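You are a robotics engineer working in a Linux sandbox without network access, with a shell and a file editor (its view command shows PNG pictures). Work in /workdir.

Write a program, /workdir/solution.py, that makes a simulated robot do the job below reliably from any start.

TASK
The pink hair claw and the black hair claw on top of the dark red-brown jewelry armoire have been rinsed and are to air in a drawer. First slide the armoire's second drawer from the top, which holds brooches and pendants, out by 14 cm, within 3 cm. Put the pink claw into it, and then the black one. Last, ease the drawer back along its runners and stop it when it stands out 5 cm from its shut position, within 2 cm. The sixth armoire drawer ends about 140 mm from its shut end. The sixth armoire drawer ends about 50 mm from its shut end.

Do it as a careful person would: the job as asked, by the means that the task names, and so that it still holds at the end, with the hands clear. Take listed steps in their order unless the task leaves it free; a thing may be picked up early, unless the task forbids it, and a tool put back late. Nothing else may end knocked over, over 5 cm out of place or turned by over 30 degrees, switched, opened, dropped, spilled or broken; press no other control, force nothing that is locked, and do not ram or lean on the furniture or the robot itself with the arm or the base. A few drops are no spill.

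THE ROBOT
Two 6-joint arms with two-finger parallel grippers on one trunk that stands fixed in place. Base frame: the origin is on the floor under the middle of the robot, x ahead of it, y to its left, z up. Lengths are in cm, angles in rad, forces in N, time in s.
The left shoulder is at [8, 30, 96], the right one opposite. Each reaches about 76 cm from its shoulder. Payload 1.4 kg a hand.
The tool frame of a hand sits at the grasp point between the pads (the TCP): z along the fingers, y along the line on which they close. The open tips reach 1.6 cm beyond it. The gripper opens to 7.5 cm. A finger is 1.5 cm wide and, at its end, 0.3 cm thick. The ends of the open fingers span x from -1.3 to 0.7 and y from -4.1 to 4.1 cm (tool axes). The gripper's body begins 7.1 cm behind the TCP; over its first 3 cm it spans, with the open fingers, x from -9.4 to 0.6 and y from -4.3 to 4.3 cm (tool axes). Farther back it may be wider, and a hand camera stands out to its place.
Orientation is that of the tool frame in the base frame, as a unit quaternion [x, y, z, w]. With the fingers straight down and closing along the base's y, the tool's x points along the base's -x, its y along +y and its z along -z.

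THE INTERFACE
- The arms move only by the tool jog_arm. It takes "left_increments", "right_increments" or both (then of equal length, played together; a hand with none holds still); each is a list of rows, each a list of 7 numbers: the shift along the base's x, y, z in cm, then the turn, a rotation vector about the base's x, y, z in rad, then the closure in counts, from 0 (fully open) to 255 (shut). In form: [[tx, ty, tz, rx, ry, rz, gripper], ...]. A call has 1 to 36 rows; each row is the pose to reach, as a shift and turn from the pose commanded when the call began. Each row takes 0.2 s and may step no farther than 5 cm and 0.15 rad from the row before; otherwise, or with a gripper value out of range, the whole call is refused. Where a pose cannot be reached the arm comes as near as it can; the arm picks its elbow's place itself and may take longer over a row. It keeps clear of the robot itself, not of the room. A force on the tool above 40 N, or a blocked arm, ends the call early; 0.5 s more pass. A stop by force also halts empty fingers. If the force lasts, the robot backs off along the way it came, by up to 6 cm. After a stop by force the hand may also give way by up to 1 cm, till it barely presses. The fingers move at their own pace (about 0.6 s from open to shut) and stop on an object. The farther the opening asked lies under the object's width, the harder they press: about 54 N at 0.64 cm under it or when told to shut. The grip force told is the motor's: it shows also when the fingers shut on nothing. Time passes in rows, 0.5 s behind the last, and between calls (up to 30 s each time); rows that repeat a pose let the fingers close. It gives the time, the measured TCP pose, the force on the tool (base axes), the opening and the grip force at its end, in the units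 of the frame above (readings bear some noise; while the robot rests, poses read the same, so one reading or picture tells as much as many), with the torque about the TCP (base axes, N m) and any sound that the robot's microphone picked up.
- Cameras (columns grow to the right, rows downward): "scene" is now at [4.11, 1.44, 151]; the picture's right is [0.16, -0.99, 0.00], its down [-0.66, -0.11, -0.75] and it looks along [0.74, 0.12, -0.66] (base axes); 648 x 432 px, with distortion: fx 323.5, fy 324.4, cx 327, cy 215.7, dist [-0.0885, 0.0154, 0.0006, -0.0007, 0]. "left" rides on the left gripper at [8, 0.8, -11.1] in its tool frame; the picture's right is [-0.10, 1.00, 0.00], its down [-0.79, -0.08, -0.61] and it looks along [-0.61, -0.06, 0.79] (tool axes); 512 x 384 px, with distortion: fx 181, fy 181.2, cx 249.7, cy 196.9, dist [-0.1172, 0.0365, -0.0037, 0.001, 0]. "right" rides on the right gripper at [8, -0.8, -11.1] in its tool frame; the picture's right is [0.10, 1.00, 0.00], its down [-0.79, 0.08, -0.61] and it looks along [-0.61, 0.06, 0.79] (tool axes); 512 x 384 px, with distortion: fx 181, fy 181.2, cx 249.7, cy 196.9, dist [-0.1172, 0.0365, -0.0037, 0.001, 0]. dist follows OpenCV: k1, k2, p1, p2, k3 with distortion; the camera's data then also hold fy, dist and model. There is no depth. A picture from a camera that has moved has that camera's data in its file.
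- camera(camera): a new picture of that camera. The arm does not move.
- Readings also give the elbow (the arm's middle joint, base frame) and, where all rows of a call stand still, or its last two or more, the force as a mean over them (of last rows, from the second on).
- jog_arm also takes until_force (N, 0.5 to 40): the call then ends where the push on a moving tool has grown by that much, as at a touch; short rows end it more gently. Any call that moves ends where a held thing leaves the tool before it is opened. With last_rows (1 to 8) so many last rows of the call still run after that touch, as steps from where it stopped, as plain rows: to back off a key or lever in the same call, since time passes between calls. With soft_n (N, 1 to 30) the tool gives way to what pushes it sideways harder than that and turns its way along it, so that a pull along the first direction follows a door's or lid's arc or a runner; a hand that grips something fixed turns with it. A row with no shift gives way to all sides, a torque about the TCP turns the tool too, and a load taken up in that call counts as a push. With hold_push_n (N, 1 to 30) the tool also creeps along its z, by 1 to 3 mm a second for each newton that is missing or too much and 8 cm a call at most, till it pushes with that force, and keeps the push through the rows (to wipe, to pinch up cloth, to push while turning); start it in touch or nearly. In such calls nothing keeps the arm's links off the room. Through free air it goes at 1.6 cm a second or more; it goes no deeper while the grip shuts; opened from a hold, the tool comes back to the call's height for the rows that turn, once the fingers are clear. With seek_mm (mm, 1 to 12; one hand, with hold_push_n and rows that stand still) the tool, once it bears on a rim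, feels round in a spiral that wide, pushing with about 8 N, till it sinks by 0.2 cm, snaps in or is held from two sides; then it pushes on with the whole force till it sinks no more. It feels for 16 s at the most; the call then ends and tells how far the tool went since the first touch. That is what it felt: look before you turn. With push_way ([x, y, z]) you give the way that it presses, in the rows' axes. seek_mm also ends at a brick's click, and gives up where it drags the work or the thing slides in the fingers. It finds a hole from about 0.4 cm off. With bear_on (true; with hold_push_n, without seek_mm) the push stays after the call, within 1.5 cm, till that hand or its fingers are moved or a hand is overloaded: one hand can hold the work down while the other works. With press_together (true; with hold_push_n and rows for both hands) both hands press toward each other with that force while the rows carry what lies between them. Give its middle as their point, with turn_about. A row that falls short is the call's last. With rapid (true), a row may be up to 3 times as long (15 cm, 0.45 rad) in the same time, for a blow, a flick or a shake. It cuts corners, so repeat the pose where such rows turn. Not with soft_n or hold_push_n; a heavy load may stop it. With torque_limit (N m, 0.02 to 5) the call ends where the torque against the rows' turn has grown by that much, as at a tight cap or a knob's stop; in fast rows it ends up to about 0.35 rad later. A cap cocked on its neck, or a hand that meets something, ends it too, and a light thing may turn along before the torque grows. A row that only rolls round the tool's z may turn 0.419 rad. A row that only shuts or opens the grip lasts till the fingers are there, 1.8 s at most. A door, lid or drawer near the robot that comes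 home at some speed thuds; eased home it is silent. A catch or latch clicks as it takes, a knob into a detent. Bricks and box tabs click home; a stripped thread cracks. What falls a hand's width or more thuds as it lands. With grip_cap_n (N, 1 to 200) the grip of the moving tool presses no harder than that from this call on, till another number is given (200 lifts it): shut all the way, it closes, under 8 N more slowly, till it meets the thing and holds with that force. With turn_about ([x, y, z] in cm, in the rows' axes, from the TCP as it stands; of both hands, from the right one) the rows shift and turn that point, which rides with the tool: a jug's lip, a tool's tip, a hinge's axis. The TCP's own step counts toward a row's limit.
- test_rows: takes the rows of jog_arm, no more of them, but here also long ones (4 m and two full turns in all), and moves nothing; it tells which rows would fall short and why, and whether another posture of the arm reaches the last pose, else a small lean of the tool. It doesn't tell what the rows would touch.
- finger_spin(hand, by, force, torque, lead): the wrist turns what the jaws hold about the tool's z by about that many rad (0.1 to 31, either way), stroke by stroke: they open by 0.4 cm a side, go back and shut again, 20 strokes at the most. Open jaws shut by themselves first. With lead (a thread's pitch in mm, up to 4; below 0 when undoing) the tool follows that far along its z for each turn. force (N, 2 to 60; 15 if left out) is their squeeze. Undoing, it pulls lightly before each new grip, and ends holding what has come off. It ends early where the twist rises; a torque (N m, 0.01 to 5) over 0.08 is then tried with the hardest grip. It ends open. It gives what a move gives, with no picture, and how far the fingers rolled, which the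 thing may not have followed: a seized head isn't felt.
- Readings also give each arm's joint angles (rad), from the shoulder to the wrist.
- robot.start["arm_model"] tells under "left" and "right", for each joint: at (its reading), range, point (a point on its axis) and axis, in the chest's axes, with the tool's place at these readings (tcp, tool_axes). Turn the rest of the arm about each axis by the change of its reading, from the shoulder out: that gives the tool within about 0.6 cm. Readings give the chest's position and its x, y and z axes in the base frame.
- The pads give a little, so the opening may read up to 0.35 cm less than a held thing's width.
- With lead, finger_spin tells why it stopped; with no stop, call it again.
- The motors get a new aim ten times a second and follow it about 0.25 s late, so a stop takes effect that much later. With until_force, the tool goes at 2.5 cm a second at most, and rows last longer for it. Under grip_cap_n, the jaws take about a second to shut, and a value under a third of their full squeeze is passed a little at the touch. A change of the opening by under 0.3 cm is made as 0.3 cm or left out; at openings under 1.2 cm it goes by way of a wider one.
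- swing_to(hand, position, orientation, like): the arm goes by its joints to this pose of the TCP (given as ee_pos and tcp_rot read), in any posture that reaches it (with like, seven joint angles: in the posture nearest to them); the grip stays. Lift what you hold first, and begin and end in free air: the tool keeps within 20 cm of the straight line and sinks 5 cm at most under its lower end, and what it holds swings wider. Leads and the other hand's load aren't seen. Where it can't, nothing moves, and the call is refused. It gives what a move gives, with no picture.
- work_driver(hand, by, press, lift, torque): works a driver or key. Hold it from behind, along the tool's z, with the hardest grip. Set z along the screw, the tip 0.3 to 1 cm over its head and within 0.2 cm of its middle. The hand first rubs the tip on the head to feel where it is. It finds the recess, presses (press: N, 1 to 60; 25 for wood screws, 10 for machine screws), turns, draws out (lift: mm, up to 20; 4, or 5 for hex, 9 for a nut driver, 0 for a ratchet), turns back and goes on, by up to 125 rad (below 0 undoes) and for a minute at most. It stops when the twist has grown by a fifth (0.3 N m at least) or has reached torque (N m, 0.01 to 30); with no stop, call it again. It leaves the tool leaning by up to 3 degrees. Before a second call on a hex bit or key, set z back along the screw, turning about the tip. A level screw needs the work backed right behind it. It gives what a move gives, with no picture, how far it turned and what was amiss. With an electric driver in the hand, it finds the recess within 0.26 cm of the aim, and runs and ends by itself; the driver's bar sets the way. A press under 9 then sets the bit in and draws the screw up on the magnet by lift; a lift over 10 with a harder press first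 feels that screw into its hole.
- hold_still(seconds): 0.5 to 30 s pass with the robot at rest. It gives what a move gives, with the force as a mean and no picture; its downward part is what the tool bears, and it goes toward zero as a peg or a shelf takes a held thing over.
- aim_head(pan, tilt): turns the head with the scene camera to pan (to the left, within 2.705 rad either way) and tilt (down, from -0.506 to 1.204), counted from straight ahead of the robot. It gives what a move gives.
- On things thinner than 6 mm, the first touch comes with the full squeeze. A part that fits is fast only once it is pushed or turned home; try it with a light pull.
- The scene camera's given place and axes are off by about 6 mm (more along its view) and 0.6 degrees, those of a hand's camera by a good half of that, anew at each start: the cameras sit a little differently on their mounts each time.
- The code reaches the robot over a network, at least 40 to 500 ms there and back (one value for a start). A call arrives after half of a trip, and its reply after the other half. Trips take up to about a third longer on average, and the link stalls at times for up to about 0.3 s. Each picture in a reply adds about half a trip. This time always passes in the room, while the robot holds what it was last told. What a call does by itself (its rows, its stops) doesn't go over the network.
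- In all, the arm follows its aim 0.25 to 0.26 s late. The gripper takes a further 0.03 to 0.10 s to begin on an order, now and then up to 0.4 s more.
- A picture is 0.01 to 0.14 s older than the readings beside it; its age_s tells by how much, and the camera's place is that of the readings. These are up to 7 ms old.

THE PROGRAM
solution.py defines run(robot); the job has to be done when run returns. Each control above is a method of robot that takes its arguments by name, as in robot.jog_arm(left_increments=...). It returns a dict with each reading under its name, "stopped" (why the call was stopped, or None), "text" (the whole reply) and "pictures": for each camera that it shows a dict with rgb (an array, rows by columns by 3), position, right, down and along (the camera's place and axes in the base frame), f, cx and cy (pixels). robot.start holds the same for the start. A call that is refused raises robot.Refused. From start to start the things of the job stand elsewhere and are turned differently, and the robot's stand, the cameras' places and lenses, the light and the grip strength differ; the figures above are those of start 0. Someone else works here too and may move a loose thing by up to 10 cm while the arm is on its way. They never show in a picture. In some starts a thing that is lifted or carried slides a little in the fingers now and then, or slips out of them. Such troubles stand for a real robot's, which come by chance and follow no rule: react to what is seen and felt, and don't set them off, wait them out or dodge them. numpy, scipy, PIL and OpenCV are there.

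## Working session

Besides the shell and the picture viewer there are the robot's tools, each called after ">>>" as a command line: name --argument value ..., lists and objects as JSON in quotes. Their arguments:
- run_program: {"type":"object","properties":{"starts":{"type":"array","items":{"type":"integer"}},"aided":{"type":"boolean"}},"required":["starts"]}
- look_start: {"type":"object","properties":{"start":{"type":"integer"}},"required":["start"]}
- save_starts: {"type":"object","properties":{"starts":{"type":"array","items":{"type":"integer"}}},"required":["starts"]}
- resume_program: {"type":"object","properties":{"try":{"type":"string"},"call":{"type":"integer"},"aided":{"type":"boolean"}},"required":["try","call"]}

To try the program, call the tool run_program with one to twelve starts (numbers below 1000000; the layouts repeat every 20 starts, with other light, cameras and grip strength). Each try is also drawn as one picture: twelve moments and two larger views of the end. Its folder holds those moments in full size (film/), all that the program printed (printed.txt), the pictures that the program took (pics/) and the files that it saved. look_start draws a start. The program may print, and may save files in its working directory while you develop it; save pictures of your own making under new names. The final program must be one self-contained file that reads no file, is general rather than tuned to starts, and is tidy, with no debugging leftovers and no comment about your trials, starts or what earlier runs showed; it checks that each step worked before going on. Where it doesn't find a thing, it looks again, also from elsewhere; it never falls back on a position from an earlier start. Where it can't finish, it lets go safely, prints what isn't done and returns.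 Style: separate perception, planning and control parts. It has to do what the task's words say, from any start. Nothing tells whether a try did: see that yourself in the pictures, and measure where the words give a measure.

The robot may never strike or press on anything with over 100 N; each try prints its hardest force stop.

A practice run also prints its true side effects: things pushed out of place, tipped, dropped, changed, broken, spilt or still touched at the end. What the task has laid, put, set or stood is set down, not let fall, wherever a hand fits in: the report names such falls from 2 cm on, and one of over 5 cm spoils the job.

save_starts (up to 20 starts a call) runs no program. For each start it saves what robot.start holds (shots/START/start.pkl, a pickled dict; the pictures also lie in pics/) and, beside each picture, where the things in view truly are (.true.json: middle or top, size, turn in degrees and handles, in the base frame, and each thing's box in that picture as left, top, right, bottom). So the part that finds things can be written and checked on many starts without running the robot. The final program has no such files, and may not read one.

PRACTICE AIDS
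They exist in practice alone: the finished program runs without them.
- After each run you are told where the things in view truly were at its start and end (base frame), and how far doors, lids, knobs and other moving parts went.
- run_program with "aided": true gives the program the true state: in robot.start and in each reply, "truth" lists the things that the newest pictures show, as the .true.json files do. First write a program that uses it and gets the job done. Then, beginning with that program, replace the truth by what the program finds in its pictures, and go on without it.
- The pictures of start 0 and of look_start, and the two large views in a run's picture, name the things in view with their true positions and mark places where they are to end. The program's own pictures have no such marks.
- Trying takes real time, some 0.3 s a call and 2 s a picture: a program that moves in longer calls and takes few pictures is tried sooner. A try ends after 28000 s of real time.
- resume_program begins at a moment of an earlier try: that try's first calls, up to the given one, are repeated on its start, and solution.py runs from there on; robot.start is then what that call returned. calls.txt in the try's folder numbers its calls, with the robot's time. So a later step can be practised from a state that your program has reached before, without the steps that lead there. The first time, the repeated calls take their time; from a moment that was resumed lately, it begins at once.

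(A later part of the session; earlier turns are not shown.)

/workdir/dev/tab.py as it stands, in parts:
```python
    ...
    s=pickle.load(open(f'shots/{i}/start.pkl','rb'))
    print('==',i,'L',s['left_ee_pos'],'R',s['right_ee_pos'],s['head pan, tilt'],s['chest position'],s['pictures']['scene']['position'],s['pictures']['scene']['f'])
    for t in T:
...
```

View /workdir/view/m2.png

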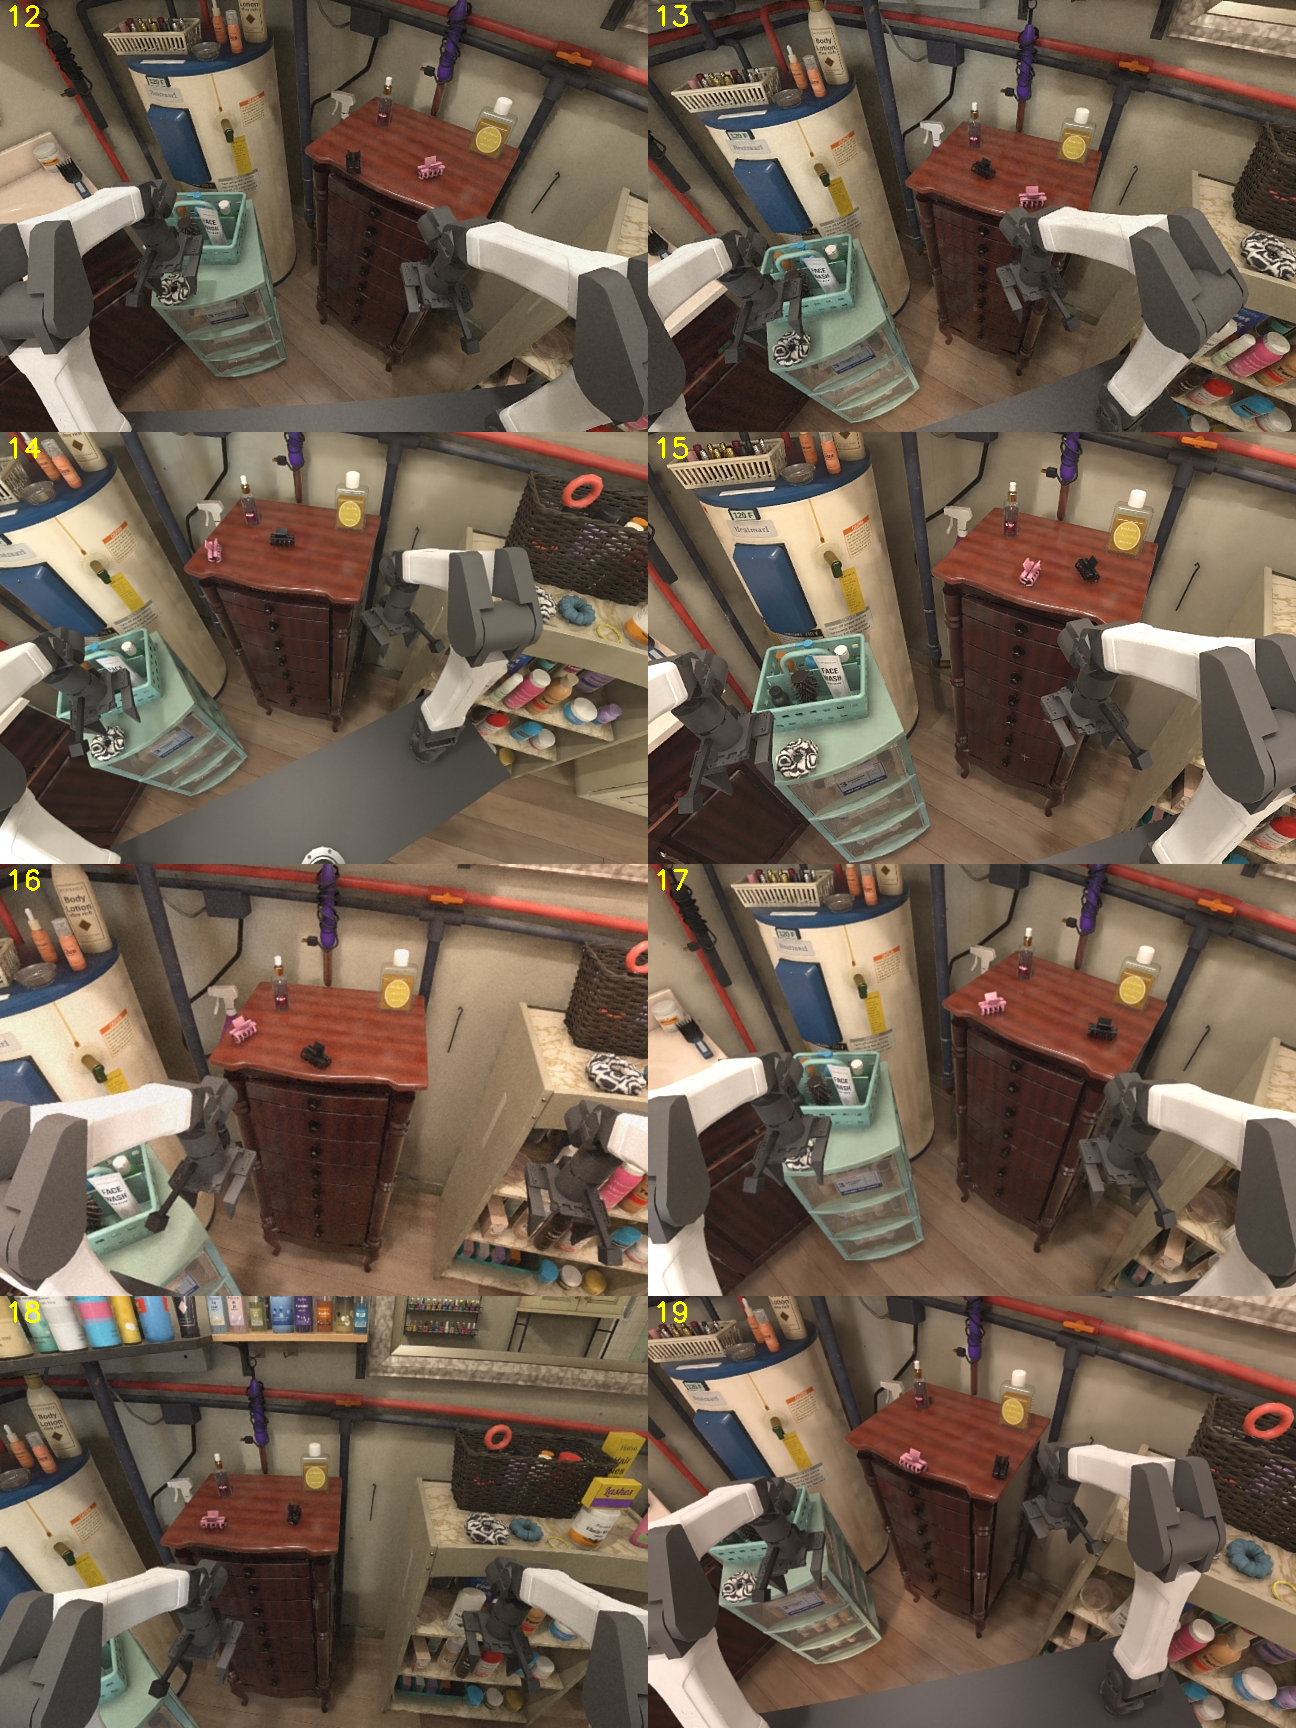

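View /workdir/view/h.png

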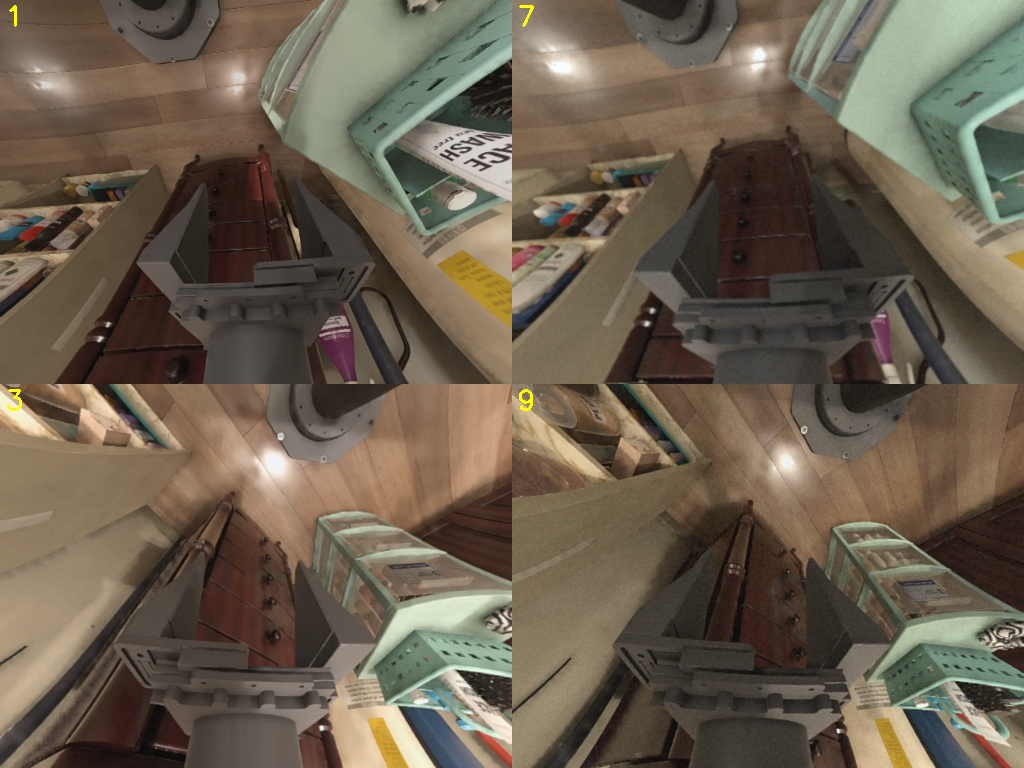

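View /workdir/view/z.png

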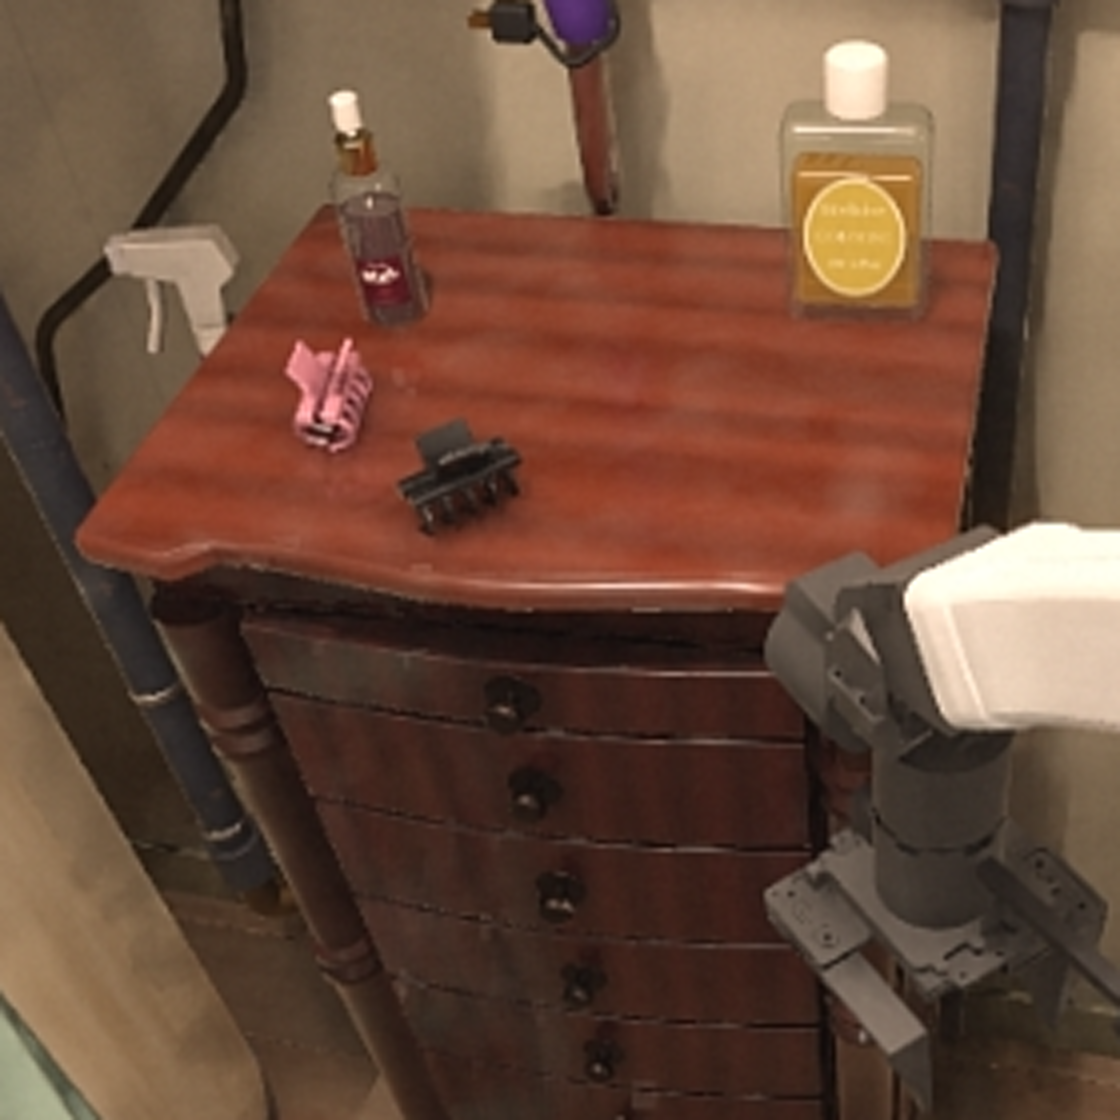

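```bash
cd /workdir; cat > dev/common.py <<'E'
import pickle,json,cv2,numpy as np
def load(i): return pickle.load(open(f'/workdir/shots/{i}/start.pkl','rb'))
def truth(i,cam='scene'): return json.load(open(f'/workdir/shots/{i}/pics/000_{cam}.true.json'))['things']
def frame(T):
    for t in T:
        if t['name']=='sixth armoire drawer':
            a=np.degrees(np.arctan2(t['axis'][1],t['axis'][0]))%360
            a=139.0 if abs(a-139)<5 else 184.0 if abs(a-184)<5 else a
            a=np.radians(a); u=np.array([np.cos(a),np.sin(a),0]); v=np.array([-u[1],u[0],0])
            o=np.array(t['handles'][0])-u*t['now']; o[2]=0
            return o,np.array([u,v,[0,0,1]]).T
def proj(p,X):
    X=np.asarray(X,float); d=X-p['position']
    z=d@p['along']; x=d@p['right']/z; y=d@p['down']/z
    k1,k2,p1,p2,k3=p['dist']; r=x*x+y*y; g=1+k1*r+k2*r*r+k3*r**3
    return np.stack([p['f']*(x*g+2*p1*x*y+p2*(r+2*x*x))+p['cx'],p['fy']*(y*g+p1*(r+2*y*y)+2*p2*x*y)+p['cy']],-1)
def rect(p,X):
    uv=proj(p,X).astype(np.float32)
    return cv2.remap(np.ascontiguousarray(p['rgb'][:,:,::-1]),uv[...,0],uv[...,1],cv2.INTER_CUBIC)
E
cat > dev/r1.py <<'E'
from common import *
ims=[]
U,V=np.meshgrid(np.arange(-40,8,0.125),np.arange(-28,28,0.125),indexing='ij')
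for i in (0,1,7,8,16,17):
    s=load(i); o,R=frame(truth(i))
    X=o+np.stack([U,V,U*0+103.1],-1)@R.T
    im=rect(s['pictures']['scene'],X)
    for g in range(-40,8,5): cv2.line(im,(0,int((g+40)*8)),(8,int((g+40)*8)),(0,255,255)); cv2.putText(im,str(g),(10,int((g+40)*8)+4),0,.35,(0,255,255))
    for g in range(-25,28,5): cv2.line(im,(int((g+28)*8),0),(int((g+28)*8),8),(0,255,255)); cv2.putText(im,str(g),(int((g+28)*8)-8,20),0,.35,(0,255,255))
    ims.append(im)
cv2.imwrite('/workdir/view/a.png',np.vstack([np.hstack(ims[:3]),np.hstack(ims[3:])]))
seen={}
for i in range(20):
    o,R=frame(truth(i))
    for c in ('scene','left','right'):
        for t in truth(i,c):
            if 'claw' in t['name']: continue
            seen.setdefault(t['name'],[]).append((np.round((np.array(t['centre'])-o)@R,1).tolist(),t.get('size'),[np.round((np.array(h)-o)@R,1).tolist() for h in t.get('handles',[])]))
for k,v in seen.items(): print(k,len(v),np.round(np.mean([a[0] for a in v],0),1),np.round(np.std([a[0] for a in v],0),1),v[0][1:])
for i in range(20):
    o,R=frame(truth(i))
    print(i,'robot',np.round(-o@R,1)[:2],[(np.round((np.array(t['centre'])-o)@R,1)[:2].tolist()) for t in truth(i) if t['name']=='hair claw'])
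E
cd dev; python3 r1.py
```

```text
sixth armoire drawer 60 [-13.3  -0.2  86.4] [0. 0. 0.] (None, [[0.0, 0.0, 87.8]])
face wash tube 60 [ 20.9 -36.8  81.7] [0. 0. 0.] ([6.0, 4.2, 18.5], [])
scrunchie 72 [23.7 -8.3 82.5] [22.4 44.6 13.8] (None, [])
round hairbrush 51 [ 25.5 -42.6  79.2] [0. 0. 0.] ([6.0, 5.7, 13.5], [])
green bubble bath bottle flip top 42 [ 13.  -41.7  83. ] [0. 0. 0.] (None, [[14.3, -40.7, 83.1]])
witch hazel bottle cap 36 [ 29.9 -47.6  82.2] [0.1 0.  0. ] ([2.7, 2.9, 1.6], [])
shower caddy 48 [ 21.  -44.3  80.7] [0. 0. 0.] ([24.9, 20.9, 17.4], [[21.1, -44.4, 88.6]])
bubble bath bottle 42 [ 12.9 -41.8  77.5] [0.1 0.  0. ] ([5.6, 3.5, 10.1], [])
witch hazel bottle 42 [ 22.3 -33.4  77.3] [18.6 34.6  0.5] ([4.0, 4.0, 10.1], [])
armoire side door 9 [-21.6  19.9  62.3] [0. 0. 0.] (None, [[-7.6, 20.3, 80.0]])
cologne bottle 6 [-27.5  14.6 110. ] [0. 0. 0.] ([8.2, 4.0, 13.8], [])
top armoire drawer 36 [-14.3  -0.2  93.9] [0. 0. 0.] (None, [[0.0, 0.0, 95.0]])
cologne bottle cap 3 [-27.5  14.6 116.6] [0. 0. 0.] ([3.2, 3.4, 2.8], [])
deodorant stick cap 24 [-6.8 60.9 82.1] [0. 0. 0.] ([7.4, 3.8, 5.4], [])
hair roller 3 [ 22.4 -27.9  52.7] [0. 0. 0.] ([4.0, 4.0, 7.0], [])
deodorant stick 30 [-6.8 60.9 74.7] [0. 0. 0.] ([7.4, 3.8, 16.6], [])
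glass dish 27 [-11.2  51.6  68.7] [0. 0. 0.] ([9.2, 9.0, 4.6], [])
conditioner bottle 6 [-24.8  59.3  76.4] [0. 0. 0.] ([7.2, 4.5, 20.1], [])
foot soak box 9 [-15.1  68.   75.9] [0. 0. 0.] ([9.2, 5.5, 19.0], [])
blue lotion bottle pump 36 [ 17.5 -47.6  86.8] [0. 0. 0.] (None, [[17.3, -47.3, 87.4]])
micellar water bottle cap 27 [ 21.7 -53.3  83.6] [0. 0. 0.] ([2.6, 2.8, 1.8], [])
lotion bottle 39 [ 17.3 -47.3  78.3] [0. 0. 0.] ([5.6, 4.0, 11.6], [])
micellar water bottle 21 [ 21.7 -53.3  78.3] [0. 0. 0.] ([3.8, 3.8, 11.6], [])
body mist bottle cap 15 [-6.  68.8 79.9] [0. 0. 0.] ([2.8, 3.0, 3.0], [])
body mist bottle 12 [-6.  68.8 73. ] [0. 0. 0.] ([3.0, 3.0, 13.3], [])
antacid bottle cap 6 [-6.6 74.4 82.1] [0. 0. 0.] ([5.1, 5.4, 1.6], [])
antacid bottle 9 [-6.6 74.4 74.4] [0. 0. 0.] ([6.2, 6.2, 16.1], [])
toner bottle cap 6 [-6.6 81.6 84. ] [0. 0. 0.] ([3.2, 3.4, 2.8], [])
fifth armoire drawer 6 [-13.2  -0.2  77. ] [0. 0. 0.] (None, [[0.0, 0.0, 78.5]])
hair tie 3 [ -7.9  78.1 102.5] [0. 0. 0.] ([5.6, 5.8, 0.6], [])
0 robot [40.3 29.6] [[-5.1, 9.4], [-10.7, -1.2]]
1 robot [64.3 12.9] [[-8.7, -3.4], [-4.6, 12.0]]
2 robot [41.1 39.7] [[-7.0, -13.4], [-3.5, 7.4]]
3 robot [49.6 19. ] [[-10.1, -12.0], [-11.2, -2.1]]
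4 robot [59.6 18.3] [[-16.5, -0.3], [-9.6, 4.0]]
5 robot [49.6 19. ] [[-10.6, -10.1], [-18.1, 10.5]]
6 robot [55.  23.7] [[-8.7, -1.0], [-7.6, 13.9]]
7 robot [54.6 18.6] [[-8.5, -17.9], [-4.5, 18.7]]
8 robot [44.9 24.4] [[-7.7, -8.5], [-9.3, 18.6]]
9 robot [55.  23.7] [[-12.9, -12.6], [-7.3, -2.9]]
10 robot [55.  23.6] [[-4.6, -19.5], [-9.5, 14.9]]
11 robot [49.6 19. ] [[-4.9, -11.3], [-3.1, 2.5]]
12 robot [50. 24.] [[-12.3, 6.5], [-3.6, -7.3]]
13 robot [49.6 19. ] [[-5.8, 10.0], [-11.5, -5.0]]
14 robot [44.9 24.4] [[-8.6, -15.1], [-15.7, -0.5]]
15 robot [59.6 18.3] [[-8.2, -0.5], [-14.3, 8.7]]
16 robot [54.3 13.6] [[-11.3, -18.2], [-4.1, -0.5]]
17 robot [55.3 28.6] [[-6.4, -10.8], [-13.1, 13.5]]
18 robot [55.  23.6] [[-9.3, -9.9], [-13.3, 9.5]]
19 robot [41.1 39.7] [[-2.4, 1.7], [-9.8, 20.3]]
```

View /workdir/view/a.png

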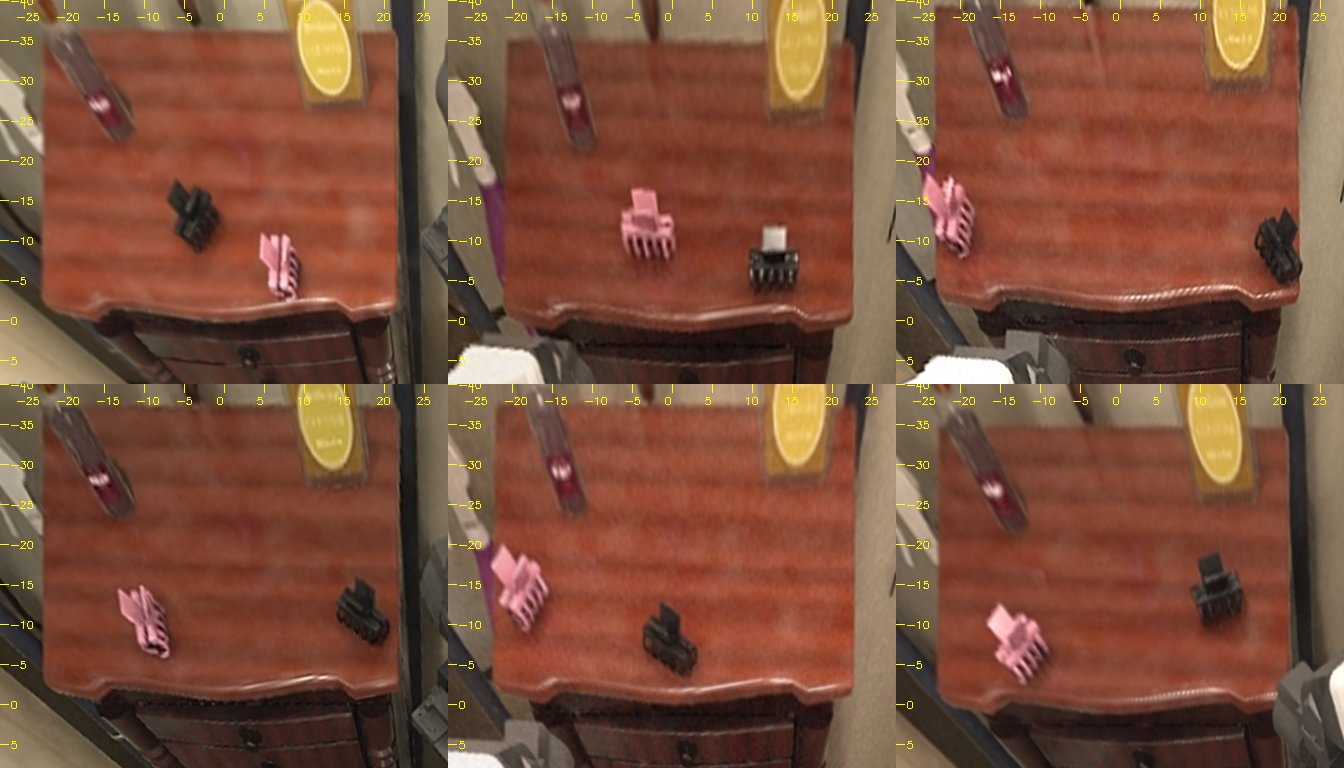

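```bash
cd /workdir; cat > dev/kin.py <<'E'
import numpy as np
from scipy.spatial.transform import Rotation as Rot
UP=np.array([0,0,1.])
LIM=np.array([[-2.58309,3.01942],[-1.53589,2.05949],[0.03491,3.05433],[-1.53589,1.53589],[0.03491,3.10669],[-2.05949,2.05949]])
def fk_model(m,q7):
    R=np.eye(3); t=np.zeros(3)
    for a,p,ax,q in zip(m['at'],m['point'],m['axis'],q7):
        ax=np.array(ax); 
        if not ax.any(): continue
        Ri=Rot.from_rotvec(ax/np.linalg.norm(ax)*(q-a)).as_matrix(); p=np.array(p)
        t=t+R@(p-Ri@p); R=R@Ri
    return R@np.array(m['tcp'])+t+[0,0,96],R@np.array(m['tool_axes']).T
def ik(hand,P,R):
    """vectorised; returns q(...,6), ok, points"""
    sg=1 if hand=='left' else -1
    x,y,z=R[...,0],R[...,1],R[...,2]
    W=P-16.6*z-4.45*x
    rel=W-np.array([6,30*sg,96.]); az=np.arctan2(rel[...,1],rel[...,0])
    er=np.stack([np.cos(az),np.sin(az),0*az],-1); et=np.stack([-np.sin(az),np.cos(az),0*az],-1)
    zr=(z*er).sum(-1); zt=(z*et).sum(-1)
    pit=np.arctan2(zr,z[...,2])%(2*np.pi)
    r=np.hypot(rel[...,0],rel[...,1])-2-7.41*np.sin(pit); h=rel[...,2]-7.41*np.cos(pit)
    L1,L2=26.4,25.22; D=np.hypot(r,h)
    c=(D*D-L1*L1-L2*L2)/(2*L1*L2); e=np.arccos(np.clip(c,-1,1))
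    q2=np.arctan2(r,h)-np.arctan2(L2*np.sin(e),L1+L2*np.cos(e)); q3=e+0.2402
    q4=pit-q2-q3
    q5=np.pi/2+sg*np.arcsin(np.clip(zt,-1,1))
    n5=er*np.cos(pit)[...,None]-UP*np.sin(pit)[...,None]
    q6=sg*np.arctan2((y*n5).sum(-1),(x*n5).sum(-1))
    return np.stack([-sg*az,q2,q3,q4,q5,q6],-1),D
if __name__=='__main__':
    from common import load
    s=load(0); rng=np.random.default_rng(0)
    for hand in ('left','right'):
        m=s['arm_model'][hand]
        for k in range(4):
            q=np.array(m['at'])+rng.uniform(-.5,.5,7); q[2]=0
            P,R=fk_model(m,q); print(np.round(np.delete(q,2),3),np.round(ik(hand,P,R)[0],3))
E
cd dev; python3 kin.py
cat > /workdir/solution.py <<'E'
import numpy as np, pickle
from scipy.spatial.transform import Rotation as Rot
def tool(az,pitch,roll=0):
    R0=np.array([[-1,0,0],[0,1,0],[0,0,-1.]])
    return Rot.from_euler('z',az,degrees=True).as_matrix()@Rot.from_euler('y',-pitch,degrees=True).as_matrix()@R0@Rot.from_euler('z',roll,degrees=True).as_matrix()
def run(robot):
    log=[]; st={'r':robot.start}
    def rec(tag,r):
        log.append((tag,r)); st['r']=r
        print('--',tag,list(r.get('pictures',{})),r['stopped']); print(r['text'])
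        return r
    def go(hand,P,R,g=0):
        r=st['r']; p=np.array(r[hand+'_ee_pos']); Rm=Rot.from_quat(r[hand+'_tcp_rot'])
        d=np.array(P)-p; w=(Rot.from_matrix(R)*Rm.inv()).as_rotvec()
        n=int(max(np.linalg.norm(d)/3,np.linalg.norm(w)/0.12,1))+1
        rows=[[*(d*k/n),*(w*k/n),g] for k in range(1,n+1)]
        print('target',P,Rot.from_matrix(R).as_quat().round(3))
        return rec('go',robot.jog_arm(**{hand+'_increments':rows}))
    print(robot.start.keys(), [a for a in dir(robot) if a[0]!='_'])
    print(robot.test_rows(right_increments=[[10,0,0,0,0,0,0],[60,0,0,0,0,0,0]]))
    go('right',[38,-25,110],tool(0,60))
    rec('head',robot.aim_head(pan=-0.5,tilt=0.9))
    go('left',[40,17.4,100],tool(0,45))
    go('left',[53,17.4,92],tool(4,60))
    rec('camL',robot.camera(camera='left'))
    go('left',[58,17.4,89.5],tool(4,60))
    rec('camL',robot.camera(camera='left'))
    for pose in [(70,90,0),(70,90,90),(70,90,-90)]:
        go('right',[32,0,118],tool(*pose))
        rec('head',robot.aim_head(pan=-0.4,tilt=0.9))
        rec('camS',robot.camera(camera='scene'))
    go('right',[32,0,118],tool(70,90,0),255)
    rec('camS',robot.camera(camera='scene'))
    rec('camR',robot.camera(camera='right'))
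    pickle.dump(log,open('log.pkl','wb'))
E
```

```text
[0.142 0.235 1.14  1.37  1.991 0.102] [0.142 0.237 1.137 1.371 1.99  0.101]
[ 0.235  0.509  1.939  0.56   1.935 -0.471] [ 0.235  0.511  1.937  0.56   1.935 -0.471]
[ 0.235  0.141  1.665  0.857  1.5   -0.476] [ 0.236  0.143  1.662  0.857  1.501 -0.476]
[-0.37   0.636  1.739  0.94   2.075  0.476] [-0.371  0.637  1.737  0.941  2.075  0.475]
[-0.104  0.603  1.534  0.671  1.798 -0.273] [-0.104  0.605  1.531  0.673  1.798 -0.273]
[-0.479  0.439  2.079  0.894  1.648 -0.477] [-0.479  0.441  2.078  0.894  1.648 -0.476]
[-0.195  0.291  2.035  0.764  1.7   -0.715] [-0.194  0.293  2.034  0.763  1.7   -0.714]
[ 0.043  0.74   2.022  0.595  1.413 -0.648] [ 0.044  0.741  2.02   0.595  1.413 -0.647]
```

>>> run_program --starts '[1]' --aided true

```text
start 1: the program crashed; ended at 8 s after 6 calls; force stops 0; side effects: none; picture: runs/002_start1/film.png
truly, at the start (base frame, cm): sixth armoire drawer middle [76.4, 18.5, 86.4], slid to 0.0 (shut 0.0, open 20.0); hair claw middle [71.6, 21.4, 105.2], turned 89.0 degrees; hair claw middle [68.6, 5.7, 105.2], turned 94.0 degrees; face wash tube middle [39.8, 52.7, 81.7], turned -60.0 degrees; round hairbrush middle [34.8, 58.1, 79.2], turned -90.0 degrees; green bubble bath bottle flip top middle [47.3, 58.1, 83.0], turned to -0.0 degrees (shut 0.0, open 150.0); scrunchie middle [22.6, 51.5, 73.6]; bubble bath bottle middle [47.4, 58.2, 77.5], turned -48.0 degrees; shower caddy middle [39.1, 60.2, 80.7], turned -48.0 degrees; witch hazel bottle cap middle [30.0, 62.8, 82.2], turned -60.0 degrees; witch hazel bottle middle [30.0, 62.8, 77.5], turned -60.0 degrees; deodorant stick cap middle [74.2, -42.9, 82.1], turned -98.0 degrees; pink hair claw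 jaw middle [73.3, 21.4, 104.4], turned to -0.0 degrees (shut 0.0, open 45.0); hair roller middle [38.9, 43.7, 52.7], turned -90.0 degrees; deodorant stick middle [74.2, -42.9, 74.7], turned -98.0 degrees; top armoire drawer middle [77.5, 18.6, 93.9], slid to 0.0 (shut 0.0, open 20.0)
truly, at the end (base frame, cm): sixth armoire drawer middle [76.4, 18.5, 86.4], slid to 0.0 (shut 0.0, open 20.0); hair claw middle [71.6, 21.4, 105.2], turned 89.0 degrees; hair claw middle [68.6, 5.7, 105.2], turned 94.0 degrees; top armoire drawer middle [77.5, 18.6, 93.9], slid to 0.0 (shut 0.0, open 20.0); pink hair claw jaw middle [73.3, 21.4, 104.4], turned to -0.0 degrees (shut 0.0, open 45.0); black hair claw jaw middle [70.3, 5.9, 104.4], turned to -0.0 degrees (shut 0.0, open 45.0); fifth armoire drawer middle [76.4, 18.5, 77.0], slid to 0.0 (shut 0.0, open 20.0); armoire lid middle [82.2, 18.8, 102.2], turned to -0.0 degrees (shut 0.0, open 88.0); fourth armoire drawer middle [76.4, 18.5, 67.6], slid to 0.0 (shut 0.0, open 20.0); face wash tube middle [39.8, 52.7, 81.7], turned -60.0 degrees; hair oil bottle middle [86.2, 31.3, 108.5], turned -70.0 degrees; third armoire drawer middle [76.4, 18.5, 58.1], slid to 0.0 (shut 0.0, open 20.0); hair oil bottle button middle [86.2, 31.3, 115.2], slid to -0.0 (shut 0.0, open 0.4); scrunchie middle [78.3, -41.2, 104.1]; cologne bottle middle [91.7, 4.7, 110.0], turned -82.0 degrees
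truly, parts that move: sixth armoire drawer slides from 0 (shut) to 200 (open) mm: 0 at the start, 0 to 0 on the way, 0 at the end; green bubble bath bottle flip top turns from 0 (shut) to 150 (open) degrees: -0 at the start, -0 to -0 on the way, -0 at the end; pink hair claw jaw turns from 0 (shut) to 45 (open) degrees: -0 at the start, -0 to -0 on the way, -0 at the end; top armoire drawer slides from 0 (shut) to 200 (open) mm: 0 at the start, 0 to 0 on the way, 0 at the end; fifth armoire drawer slides from 0 (shut) to 200 (open) mm: 0 at the start, 0 to 0 on the way, 0 at the end; black hair claw jaw turns from 0 (shut) to 45 (open) degrees: -0 at the start, -0 to -0 on the way, -0 at the end; armoire lid turns from 0 (shut) to 88 (open) degrees: -0 at the start, -0 to -0 on the way, -0 at the end; fourth armoire drawer slides from 0 (shut) to 200 (open) mm: 0 at the start, 0 to 0 on the way, 0 at the end
, 0.567, 1.778, 0.126]
right_elbow: [-3.88, -32.49, 119.4]
chest position: [-0.01, -0.0, 96.01]
chest axes: [[1.0, 0.0, 0.0], [0.0, 1.0, 0.0], [0.0, 0.0, 1.0]]
head pan, tilt: [-0.501, 0.901]
target [40, 17.4, 100] [0.    0.924 0.    0.383]
-- go [] None
time: 6.1
left_ee_pos: [39.97, 17.49, 99.85]
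left_tcp_rot: [0.001, 0.926, 0.0, 0.378]
left_force: [4.6, -2.3, 2.6]
left_ft_torque: [0.07, 0.14, -0.06]
left_finger_gap: 7.5
left_finger_force: 0.2
left_joint angles: [0.457, -0.14, 0.0, 2.019, 0.539, 1.883, 0.335]
left_elbow: [4.49, 30.71, 122.11]
right_ee_pos: [37.96, -24.97, 109.97]
right_tcp_rot: [-0.001, 0.867, 0.001, 0.498]
right_force: [-0.1, -1.6, 0.7]
right_ft_torque: [0.02, 0.04, 0.08]
right_finger_gap: 7.5
right_finger_force: 0.1
right_joint angles: [0.246, -0.482, 0.0, 2.028, 0.567, 1.778, 0.126]
right_elbow: [-3.88, -32.49, 119.4]
left joints allow a turn about the tool's z of: [2.443, -1.745]
chest position: [-0.01, -0.0, 96.01]
chest axes: [[1.0, 0.0, 0.0], [0.0, 1.0, 0.0], [0.0, 0.0, 1.0]]
head pan, tilt: [-0.501, 0.901]
target [53, 17.4, 92] [-0.03   0.865  0.017  0.5  ]
-- go [] None
time: 7.8
left_ee_pos: [52.69, 17.14, 92.19]
left_tcp_rot: [-0.029, 0.865, 0.015, 0.501]
left_force: [0.9, 0.8, 0.9]
left_ft_torque: [-0.05, 0.14, -0.03]
left_finger_gap: 7.5
left_finger_force: 0.0
left_joint angles: [0.375, 0.281, 0.0, 2.079, -0.222, 1.948, 0.234]
left_elbow: [14.71, 26.6, 121.39]
right_ee_pos: [37.96, -24.97, 109.97]
right_tcp_rot: [-0.001, 0.867, 0.001, 0.498]
right_force: [1.7, -0.4, 1.6]
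right_ft_torque: [0.02, 0.04, 0.05]
right_finger_gap: 7.5
right_finger_force: 0.1
right_joint angles: [0.246, -0.482, 0.0, 2.028, 0.567, 1.778, 0.126]
right_elbow: [-3.88, -32.49, 119.4]
left joints allow a turn about the tool's z of: [2.269, -1.745]
chest position: [-0.01, -0.0, 96.01]
chest axes: [[1.0, 0.0, 0.0], [0.0, 1.0, 0.0], [0.0, 0.0, 1.0]]
head pan, tilt: [-0.501, 0.901]
-- camL ['left'] None
taken
Traceback (most recent call last):
  File "solution.py", line 26, in run
    go('left',[58,17.4,89.5],tool(4,60))
    ~~^^^^^^^^^^^^^^^^^^^^^^^^^^^^^^^^^^
  File "solution.py", line 13, in go
    r=st['r']; p=np.array(r[hand+'_ee_pos']); Rm=Rot.from_quat(r[hand+'_tcp_rot'])
                          ~^^^^^^^^^^^^^^^^
KeyError: 'left_ee_pos'
```

```bash
cd /workdir; head -12 runs/002_start1/printed.txt; cat runs/002_start1/calls.txt; sed -i "s/log.append((tag,r)); st\['r'\]=r/log.append((tag,r))\n        if 'left_ee_pos' in r: st['r']=r/; s/print(r\['text'\])/print(r['text'][:0])/" solution.py
```

```text
dict_keys(['stopped', 'text', 'time', 'left_ee_pos', 'left_tcp_rot', 'left_force', 'left_ft_torque', 'left_finger_gap', 'left_finger_force', 'left_joint angles', 'left_elbow', 'right_ee_pos', 'right_tcp_rot', 'right_force', 'right_ft_torque', 'right_finger_gap', 'right_finger_force', 'right_joint angles', 'right_elbow', 'chest position', 'chest axes', 'head pan, tilt', 'truth', 'pictures', 'arm_model']) ['Refused', 'start']
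{'stopped': None, 'text': 'right hand would fall short: row 2 (row 2: joint 4 at its end (1 is at the shoulder); short by 47.5 cm and 0.0 rad; no clear posture reaches the last pose from here)', 'right hand would fall short': 'row 2 (row 2: joint 4 at its end (1 is at the shoulder); short by 47.5 cm and 0.0 rad; no clear posture reaches the last pose from here)', 'truth': [{'name': 'sixth armoire drawer', 'centre': [76.4, 18.5, 86.4], 'handles': [[63.2, 17.4, 87.8]], 'moves': 'slides', 'axis': [-1.0, -0.07, 0.0], 'now': 0.0, 'shut_open': [0.0, 20.0]}, {'name': 'hair claw', 'centre': [71.6, 21.4, 105.2], 'size': [6.0, 1.5, 4.3], 'yaw': 89.0, 'tilt': 0, 'foot_top_z': [103.1, 107.4]}, {'name': 'hair claw', 'centre': [68.6, 5.7, 105.2], 'size': [6.0, 1.5, 4.3], 'yaw': 94.0, 'tilt': 0, 'foot_top_z': [103.1, 107.4]}, {'name': 'face wash tube', 'centre': [39.8, 52.7, 81.7], 'size': [6.0, 4.2, 18.5], 'yaw': -60.0, 'tilt': 0, 'foot_top_z': [72.5, 91.0]}, {'name': 'round hairbrush', 'centre': [34.8, 58.1, 79.2], 'size': [6.0, 5.7, 13.5], 'yaw': -90.0, 'tilt': 0, 'foot_top_z': [72.5, 86.0]}, {'name': 'green bubble bath bottle flip top', 'centre': [47.3, 58.1, 83.0], 'handles': [[46.1, 57.0, 83.1]], 'moves': 'turns', 'axis': [-0.67, 0.74, 0.0], 'pivot': [48.5, 59.2, 82.6], 'now': -0.0, 'shut_open': [0.0, 150.0]}, {'name': 'scrunchie', 'centre': [22.6, 51.5, 73.6], 'corners': [[26.6, 54.1, 73.8], [19.5, 55.4, 73.8], [18.7, 48.7, 74.2], [25.0, 47.5, 74.1]], 'top_z': 75.4}, {'name': 'bubble bath bottle', 'centre': [47.4, 58.2, 77.5], 'size': [5.6, 3.5, 10.1], 'yaw': -48.0, 'tilt': 0, 'foot_top_z': [72.5, 82.6]}, {'name': 'shower caddy', 'centre': [39.1, 60.2, 80.7], 'size': [24.9, 20.9, 17.4], 'yaw': -48.0, 'tilt': 0, 'foot_top_z': [72.1, 89.4], 'handles': [[39.1, 60.2, 88.6]]}, {'name':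 'witch hazel bottle cap', 'centre': [30.0, 62.8, 82.2], 'size': [2.7, 2.9, 1.6], 'yaw': -60.0, 'tilt': 0, 'foot_top_z': [81.4, 83.0]}, {'name': 'witch hazel bottle', 'centre': [30.0, 62.8, 77.5], 'size': [4.0, 4.0, 10.1], 'yaw': -60.0, 'tilt': 0, 'foot_top_z': [72.5, 82.6]}, {'name': 'deodorant stick cap', 'centre': [74.2, -42.9, 82.1], 'size': [7.4, 3.8, 5.4], 'yaw': -98.0, 'tilt': 0, 'foot_top_z': [79.4, 84.8]}, {'name': 'pink hair claw jaw', 'centre': [73.3, 21.4, 104.4], 'handles': [[73.6, 21.4, 107.0]], 'moves': 'turns', 'axis': [-0.02, -1.0, 0.0], 'pivot': [72.4, 21.4, 105.5], 'now': -0.0, 'shut_open': [0.0, 45.0]}, {'name': 'hair roller', 'centre': [38.9, 43.7, 52.7], 'size': [4.0, 4.0, 7.0], 'yaw': -90.0, 'tilt': 0, 'foot_top_z': [49.2, 56.2]}, {'name': 'deodorant stick', 'centre': [74.2, -42.9, 74.7], 'size': [7.4, 3.8, 16.6], 'yaw': -98.0, 'tilt': 0, 'foot_top_z': [66.4, 83.0]}, {'name': 'top armoire drawer', 'centre': [77.5, 18.6, 93.9], 'handles': [[63.2, 17.4, 95.0]], 'moves': 'slides', 'axis': [-1.0, -0.07, 0.0], 'now': 0.0, 'shut_open': [0.0, 20.0]}], 'pictures': {}}
target [38, -25, 110] [0.    0.866 0.    0.5  ]
-- go [] None
time: 2.5
left_ee_pos: [39.94, 30.01, 88.45]
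left_tcp_rot: [0.004, 1.0, 0.002, 0.005]
left_force: [0.0, -0.8, 0.5]
left_ft_torque: [0.02, -0.02, -0.02]
left_finger_gap: 7.5
left_finger_force: 0.1
left_joint angles: [0.003, 0.468, 0.0, 1.627, 1.038, 1.576, -0.005]
1 0.1 s test_rows
2 2.5 s jog_arm
3 4.1 s aim_head
4 6.1 s jog_arm
5 7.8 s jog_arm
6 7.9 s camera
```

>>> run_program --starts '[1]' --aided true

```text
start 1: the program ran to its end; ended at 28 s after 20 calls; force stops 0; side effects: none; picture: runs/003_start1/film.png
truly, at the start (base frame, cm): sixth armoire drawer middle [76.4, 18.5, 86.4], slid to 0.0 (shut 0.0, open 20.0); hair claw middle [71.6, 21.4, 105.2], turned 89.0 degrees; hair claw middle [68.6, 5.7, 105.2], turned 94.0 degrees; face wash tube middle [39.8, 52.7, 81.7], turned -60.0 degrees; round hairbrush middle [34.8, 58.1, 79.2], turned -90.0 degrees; green bubble bath bottle flip top middle [47.3, 58.1, 83.0], turned to -0.0 degrees (shut 0.0, open 150.0); scrunchie middle [22.6, 51.5, 73.6]; bubble bath bottle middle [47.4, 58.2, 77.5], turned -48.0 degrees; shower caddy middle [39.1, 60.2, 80.7], turned -48.0 degrees; witch hazel bottle cap middle [30.0, 62.8, 82.2], turned -60.0 degrees; witch hazel bottle middle [30.0, 62.8, 77.5], turned -60.0 degrees; deodorant stick cap middle [74.2, -42.9, 82.1], turned -98.0 degrees; pink hair claw jaw middle [73.3, 21.4, 104.4], turned to -0.0 degrees (shut 0.0, open 45.0); hair roller middle [38.9, 43.7, 52.7], turned -90.0 degrees; deodorant stick middle [74.2, -42.9, 74.7], turned -98.0 degrees; top armoire drawer middle [77.5, 18.6, 93.9], slid to 0.0 (shut 0.0, open 20.0)
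truly, at the end (base frame, cm): sixth armoire drawer middle [76.4, 18.5, 86.4], slid to 0.0 (shut 0.0, open 20.0); hair claw middle [71.6, 21.4, 105.2], turned 89.0 degrees; hair claw middle [68.6, 5.7, 105.2], turned 94.0 degrees; top armoire drawer middle [77.5, 18.6, 93.9], slid to 0.0 (shut 0.0, open 20.0); fifth armoire drawer middle [76.4, 18.5, 77.0], slid to 0.0 (shut 0.0, open 20.0); pink hair claw jaw middle [73.3, 21.4, 104.4], turned to -0.0 degrees (shut 0.0, open 45.0); black hair claw jaw middle [70.3, 5.9, 104.4], turned to -0.0 degrees (shut 0.0, open 45.0); fourth armoire drawer middle [76.4, 18.5, 67.6], slid to 0.0 (shut 0.0, open 20.0); armoire lid middle [82.2, 18.8, 102.2], turned to -0.0 degrees (shut 0.0, open 88.0); third armoire drawer middle [76.4, 18.5, 58.1], slid to 0.0 (shut 0.0, open 20.0); hair oil bottle middle [86.2, 31.3, 108.5], turned -70.0 degrees; hair oil bottle button middle [86.2, 31.3, 115.2], slid to -0.0 (shut 0.0, open 0.4); cologne bottle middle [91.7, 4.7, 110.0], turned -82.0 degrees; second armoire drawer middle [76.0, 18.5, 46.7], slid to 0.0 (shut 0.0, open 20.0)
truly, parts that move: sixth armoire drawer slides from 0 (shut) to 200 (open) mm: 0 at the start, 0 to 0 on the way, 0 at the end; green bubble bath bottle flip top turns from 0 (shut) to 150 (open) degrees: -0 at the start, -0 to -0 on the way, -0 at the end; pink hair claw jaw turns from 0 (shut) to 45 (open) degrees: -0 at the start, -0 to -0 on the way, -0 at the end; top armoire drawer slides from 0 (shut) to 200 (open) mm: 0 at the start, 0 to 0 on the way, 0 at the end; fifth armoire drawer slides from 0 (shut) to 200 (open) mm: 0 at the start, 0 to 0 on the way, 0 at the end; black hair claw jaw turns from 0 (shut) to 45 (open) degrees: -0 at the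 start, -0 to -0 on the way, -0 at the end; armoire lid turns from 0 (shut) to 88 (open) degrees: -0 at the start, -0 to -0 on the way, -0 at the end; fourth armoire drawer slides from 0 (shut) to 200 (open) mm: 0 at the start, 0 to 0 on the way, 0 at the end
7.3, 58.1, 83.0], 'handles': [[46.1, 57.0, 83.1]], 'moves': 'turns', 'axis': [-0.67, 0.74, 0.0], 'pivot': [48.5, 59.2, 82.6], 'now': -0.0, 'shut_open': [0.0, 150.0]}, {'name': 'scrunchie', 'centre': [22.6, 51.5, 73.6], 'corners': [[26.6, 54.1, 73.8], [19.5, 55.4, 73.8], [18.7, 48.7, 74.2], [25.0, 47.5, 74.1]], 'top_z': 75.4}, {'name': 'bubble bath bottle', 'centre': [47.4, 58.2, 77.5], 'size': [5.6, 3.5, 10.1], 'yaw': -48.0, 'tilt': 0, 'foot_top_z': [72.5, 82.6]}, {'name': 'shower caddy', 'centre': [39.1, 60.2, 80.7], 'size': [24.9, 20.9, 17.4], 'yaw': -48.0, 'tilt': 0, 'foot_top_z': [72.1, 89.4], 'handles': [[39.1, 60.2, 88.6]]}, {'name': 'witch hazel bottle cap', 'centre': [30.0, 62.8, 82.2], 'size': [2.7, 2.9, 1.6], 'yaw': -60.0, 'tilt': 0, 'foot_top_z': [81.4, 83.0]}, {'name': 'witch hazel bottle', 'centre': [30.0, 62.8, 77.5], 'size': [4.0, 4.0, 10.1], 'yaw': -60.0, 'tilt': 0, 'foot_top_z': [72.5, 82.6]}, {'name': 'deodorant stick cap', 'centre': [74.2, -42.9, 82.1], 'size': [7.4, 3.8, 5.4], 'yaw': -98.0, 'tilt': 0, 'foot_top_z': [79.4, 84.8]}, {'name': 'pink hair claw jaw', 'centre': [73.3, 21.4, 104.4], 'handles': [[73.6, 21.4, 107.0]], 'moves': 'turns', 'axis': [-0.02, -1.0, 0.0], 'pivot': [72.4, 21.4, 105.5], 'now': -0.0, 'shut_open': [0.0, 45.0]}, {'name': 'hair roller', 'centre': [38.9, 43.7, 52.7], 'size': [4.0, 4.0, 7.0], 'yaw': -90.0, 'tilt': 0, 'foot_top_z': [49.2, 56.2]}, {'name': 'deodorant stick', 'centre': [74.2, -42.9, 74.7], 'size': [7.4, 3.8, 16.6], 'yaw': -98.0, 'tilt': 0, 'foot_top_z': [66.4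, 83.0]}, {'name': 'top armoire drawer', 'centre': [77.5, 18.6, 93.9], 'handles': [[63.2, 17.4, 95.0]], 'moves': 'slides', 'axis': [-1.0, -0.07, 0.0], 'now': 0.0, 'shut_open': [0.0, 20.0]}], 'pictures': {}}
target [38, -25, 110] [0.    0.866 0.    0.5  ]
-- go [] None

-- head [] None

target [40, 17.4, 100] [0.    0.924 0.    0.383]
-- go [] None

target [53, 17.4, 92] [-0.03   0.865  0.017  0.5  ]
-- go [] None

-- camL ['left'] None

target [58, 17.4, 89.5] [-0.03   0.865  0.017  0.5  ]
-- go [] None

-- camL ['left'] None

target [32, 0, 118] [-0.406  0.579  0.406  0.579]
-- go [] None

-- head [] None

-- camS ['scene'] None

target [32, 0, 118] [0.123 0.696 0.696 0.123]
-- go [] None

-- head [] None

-- camS ['scene'] None

target [32, 0, 118] [ 0.696 -0.123  0.123 -0.696]
-- go [] None

-- head [] None

-- camS ['scene'] None

target [32, 0, 118] [-0.406  0.579  0.406  0.579]
-- go [] None

-- camS ['scene'] None

-- camR ['right'] None
```

```bash
cd /workdir; ls -R runs/003_start1 | head -60; cat > dev/v1.py <<'E'
from common import *
log=pickle.load(open('/workdir/runs/003_start1/log.pkl','rb'))
P=[(t,list(r['pictures'].values())[0]) for t,r in log if r.get('pictures')]
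h=[p['rgb'][:,:,::-1] for t,p in P if t!='camS']
s=[p['rgb'][:,:,::-1] for t,p in P if t=='camS']
cv2.imwrite('/workdir/view/a.png',np.vstack([np.hstack(s[:2]),np.hstack(s[2:4])]))
cv2.imwrite('/workdir/view/b.png',np.hstack(h))
E
cd dev; python3 v1.py
```

```text
runs/003_start1:
calls.txt
film
film.png
log.pkl
pics
printed.txt
solution.py

runs/003_start1/film:
00_0s.png
01_6s.png
02_6s.png
03_12s.png
04_13s.png
05_18s.png
06_18s.png
07_24s.png
08_25s.png
09_28s.png
10_28s.png
11_28s.png

runs/003_start1/pics:
000_left.json
000_left.png
000_right.json
000_right.png
000_scene.json
000_scene.png
007_left.json
007_left.png
009_left.json
009_left.png
013_scene.json
013_scene.png
016_scene.json
016_scene.png
020_scene.json
020_scene.png
022_scene.json
022_scene.png
023_right.json
023_right.png
```

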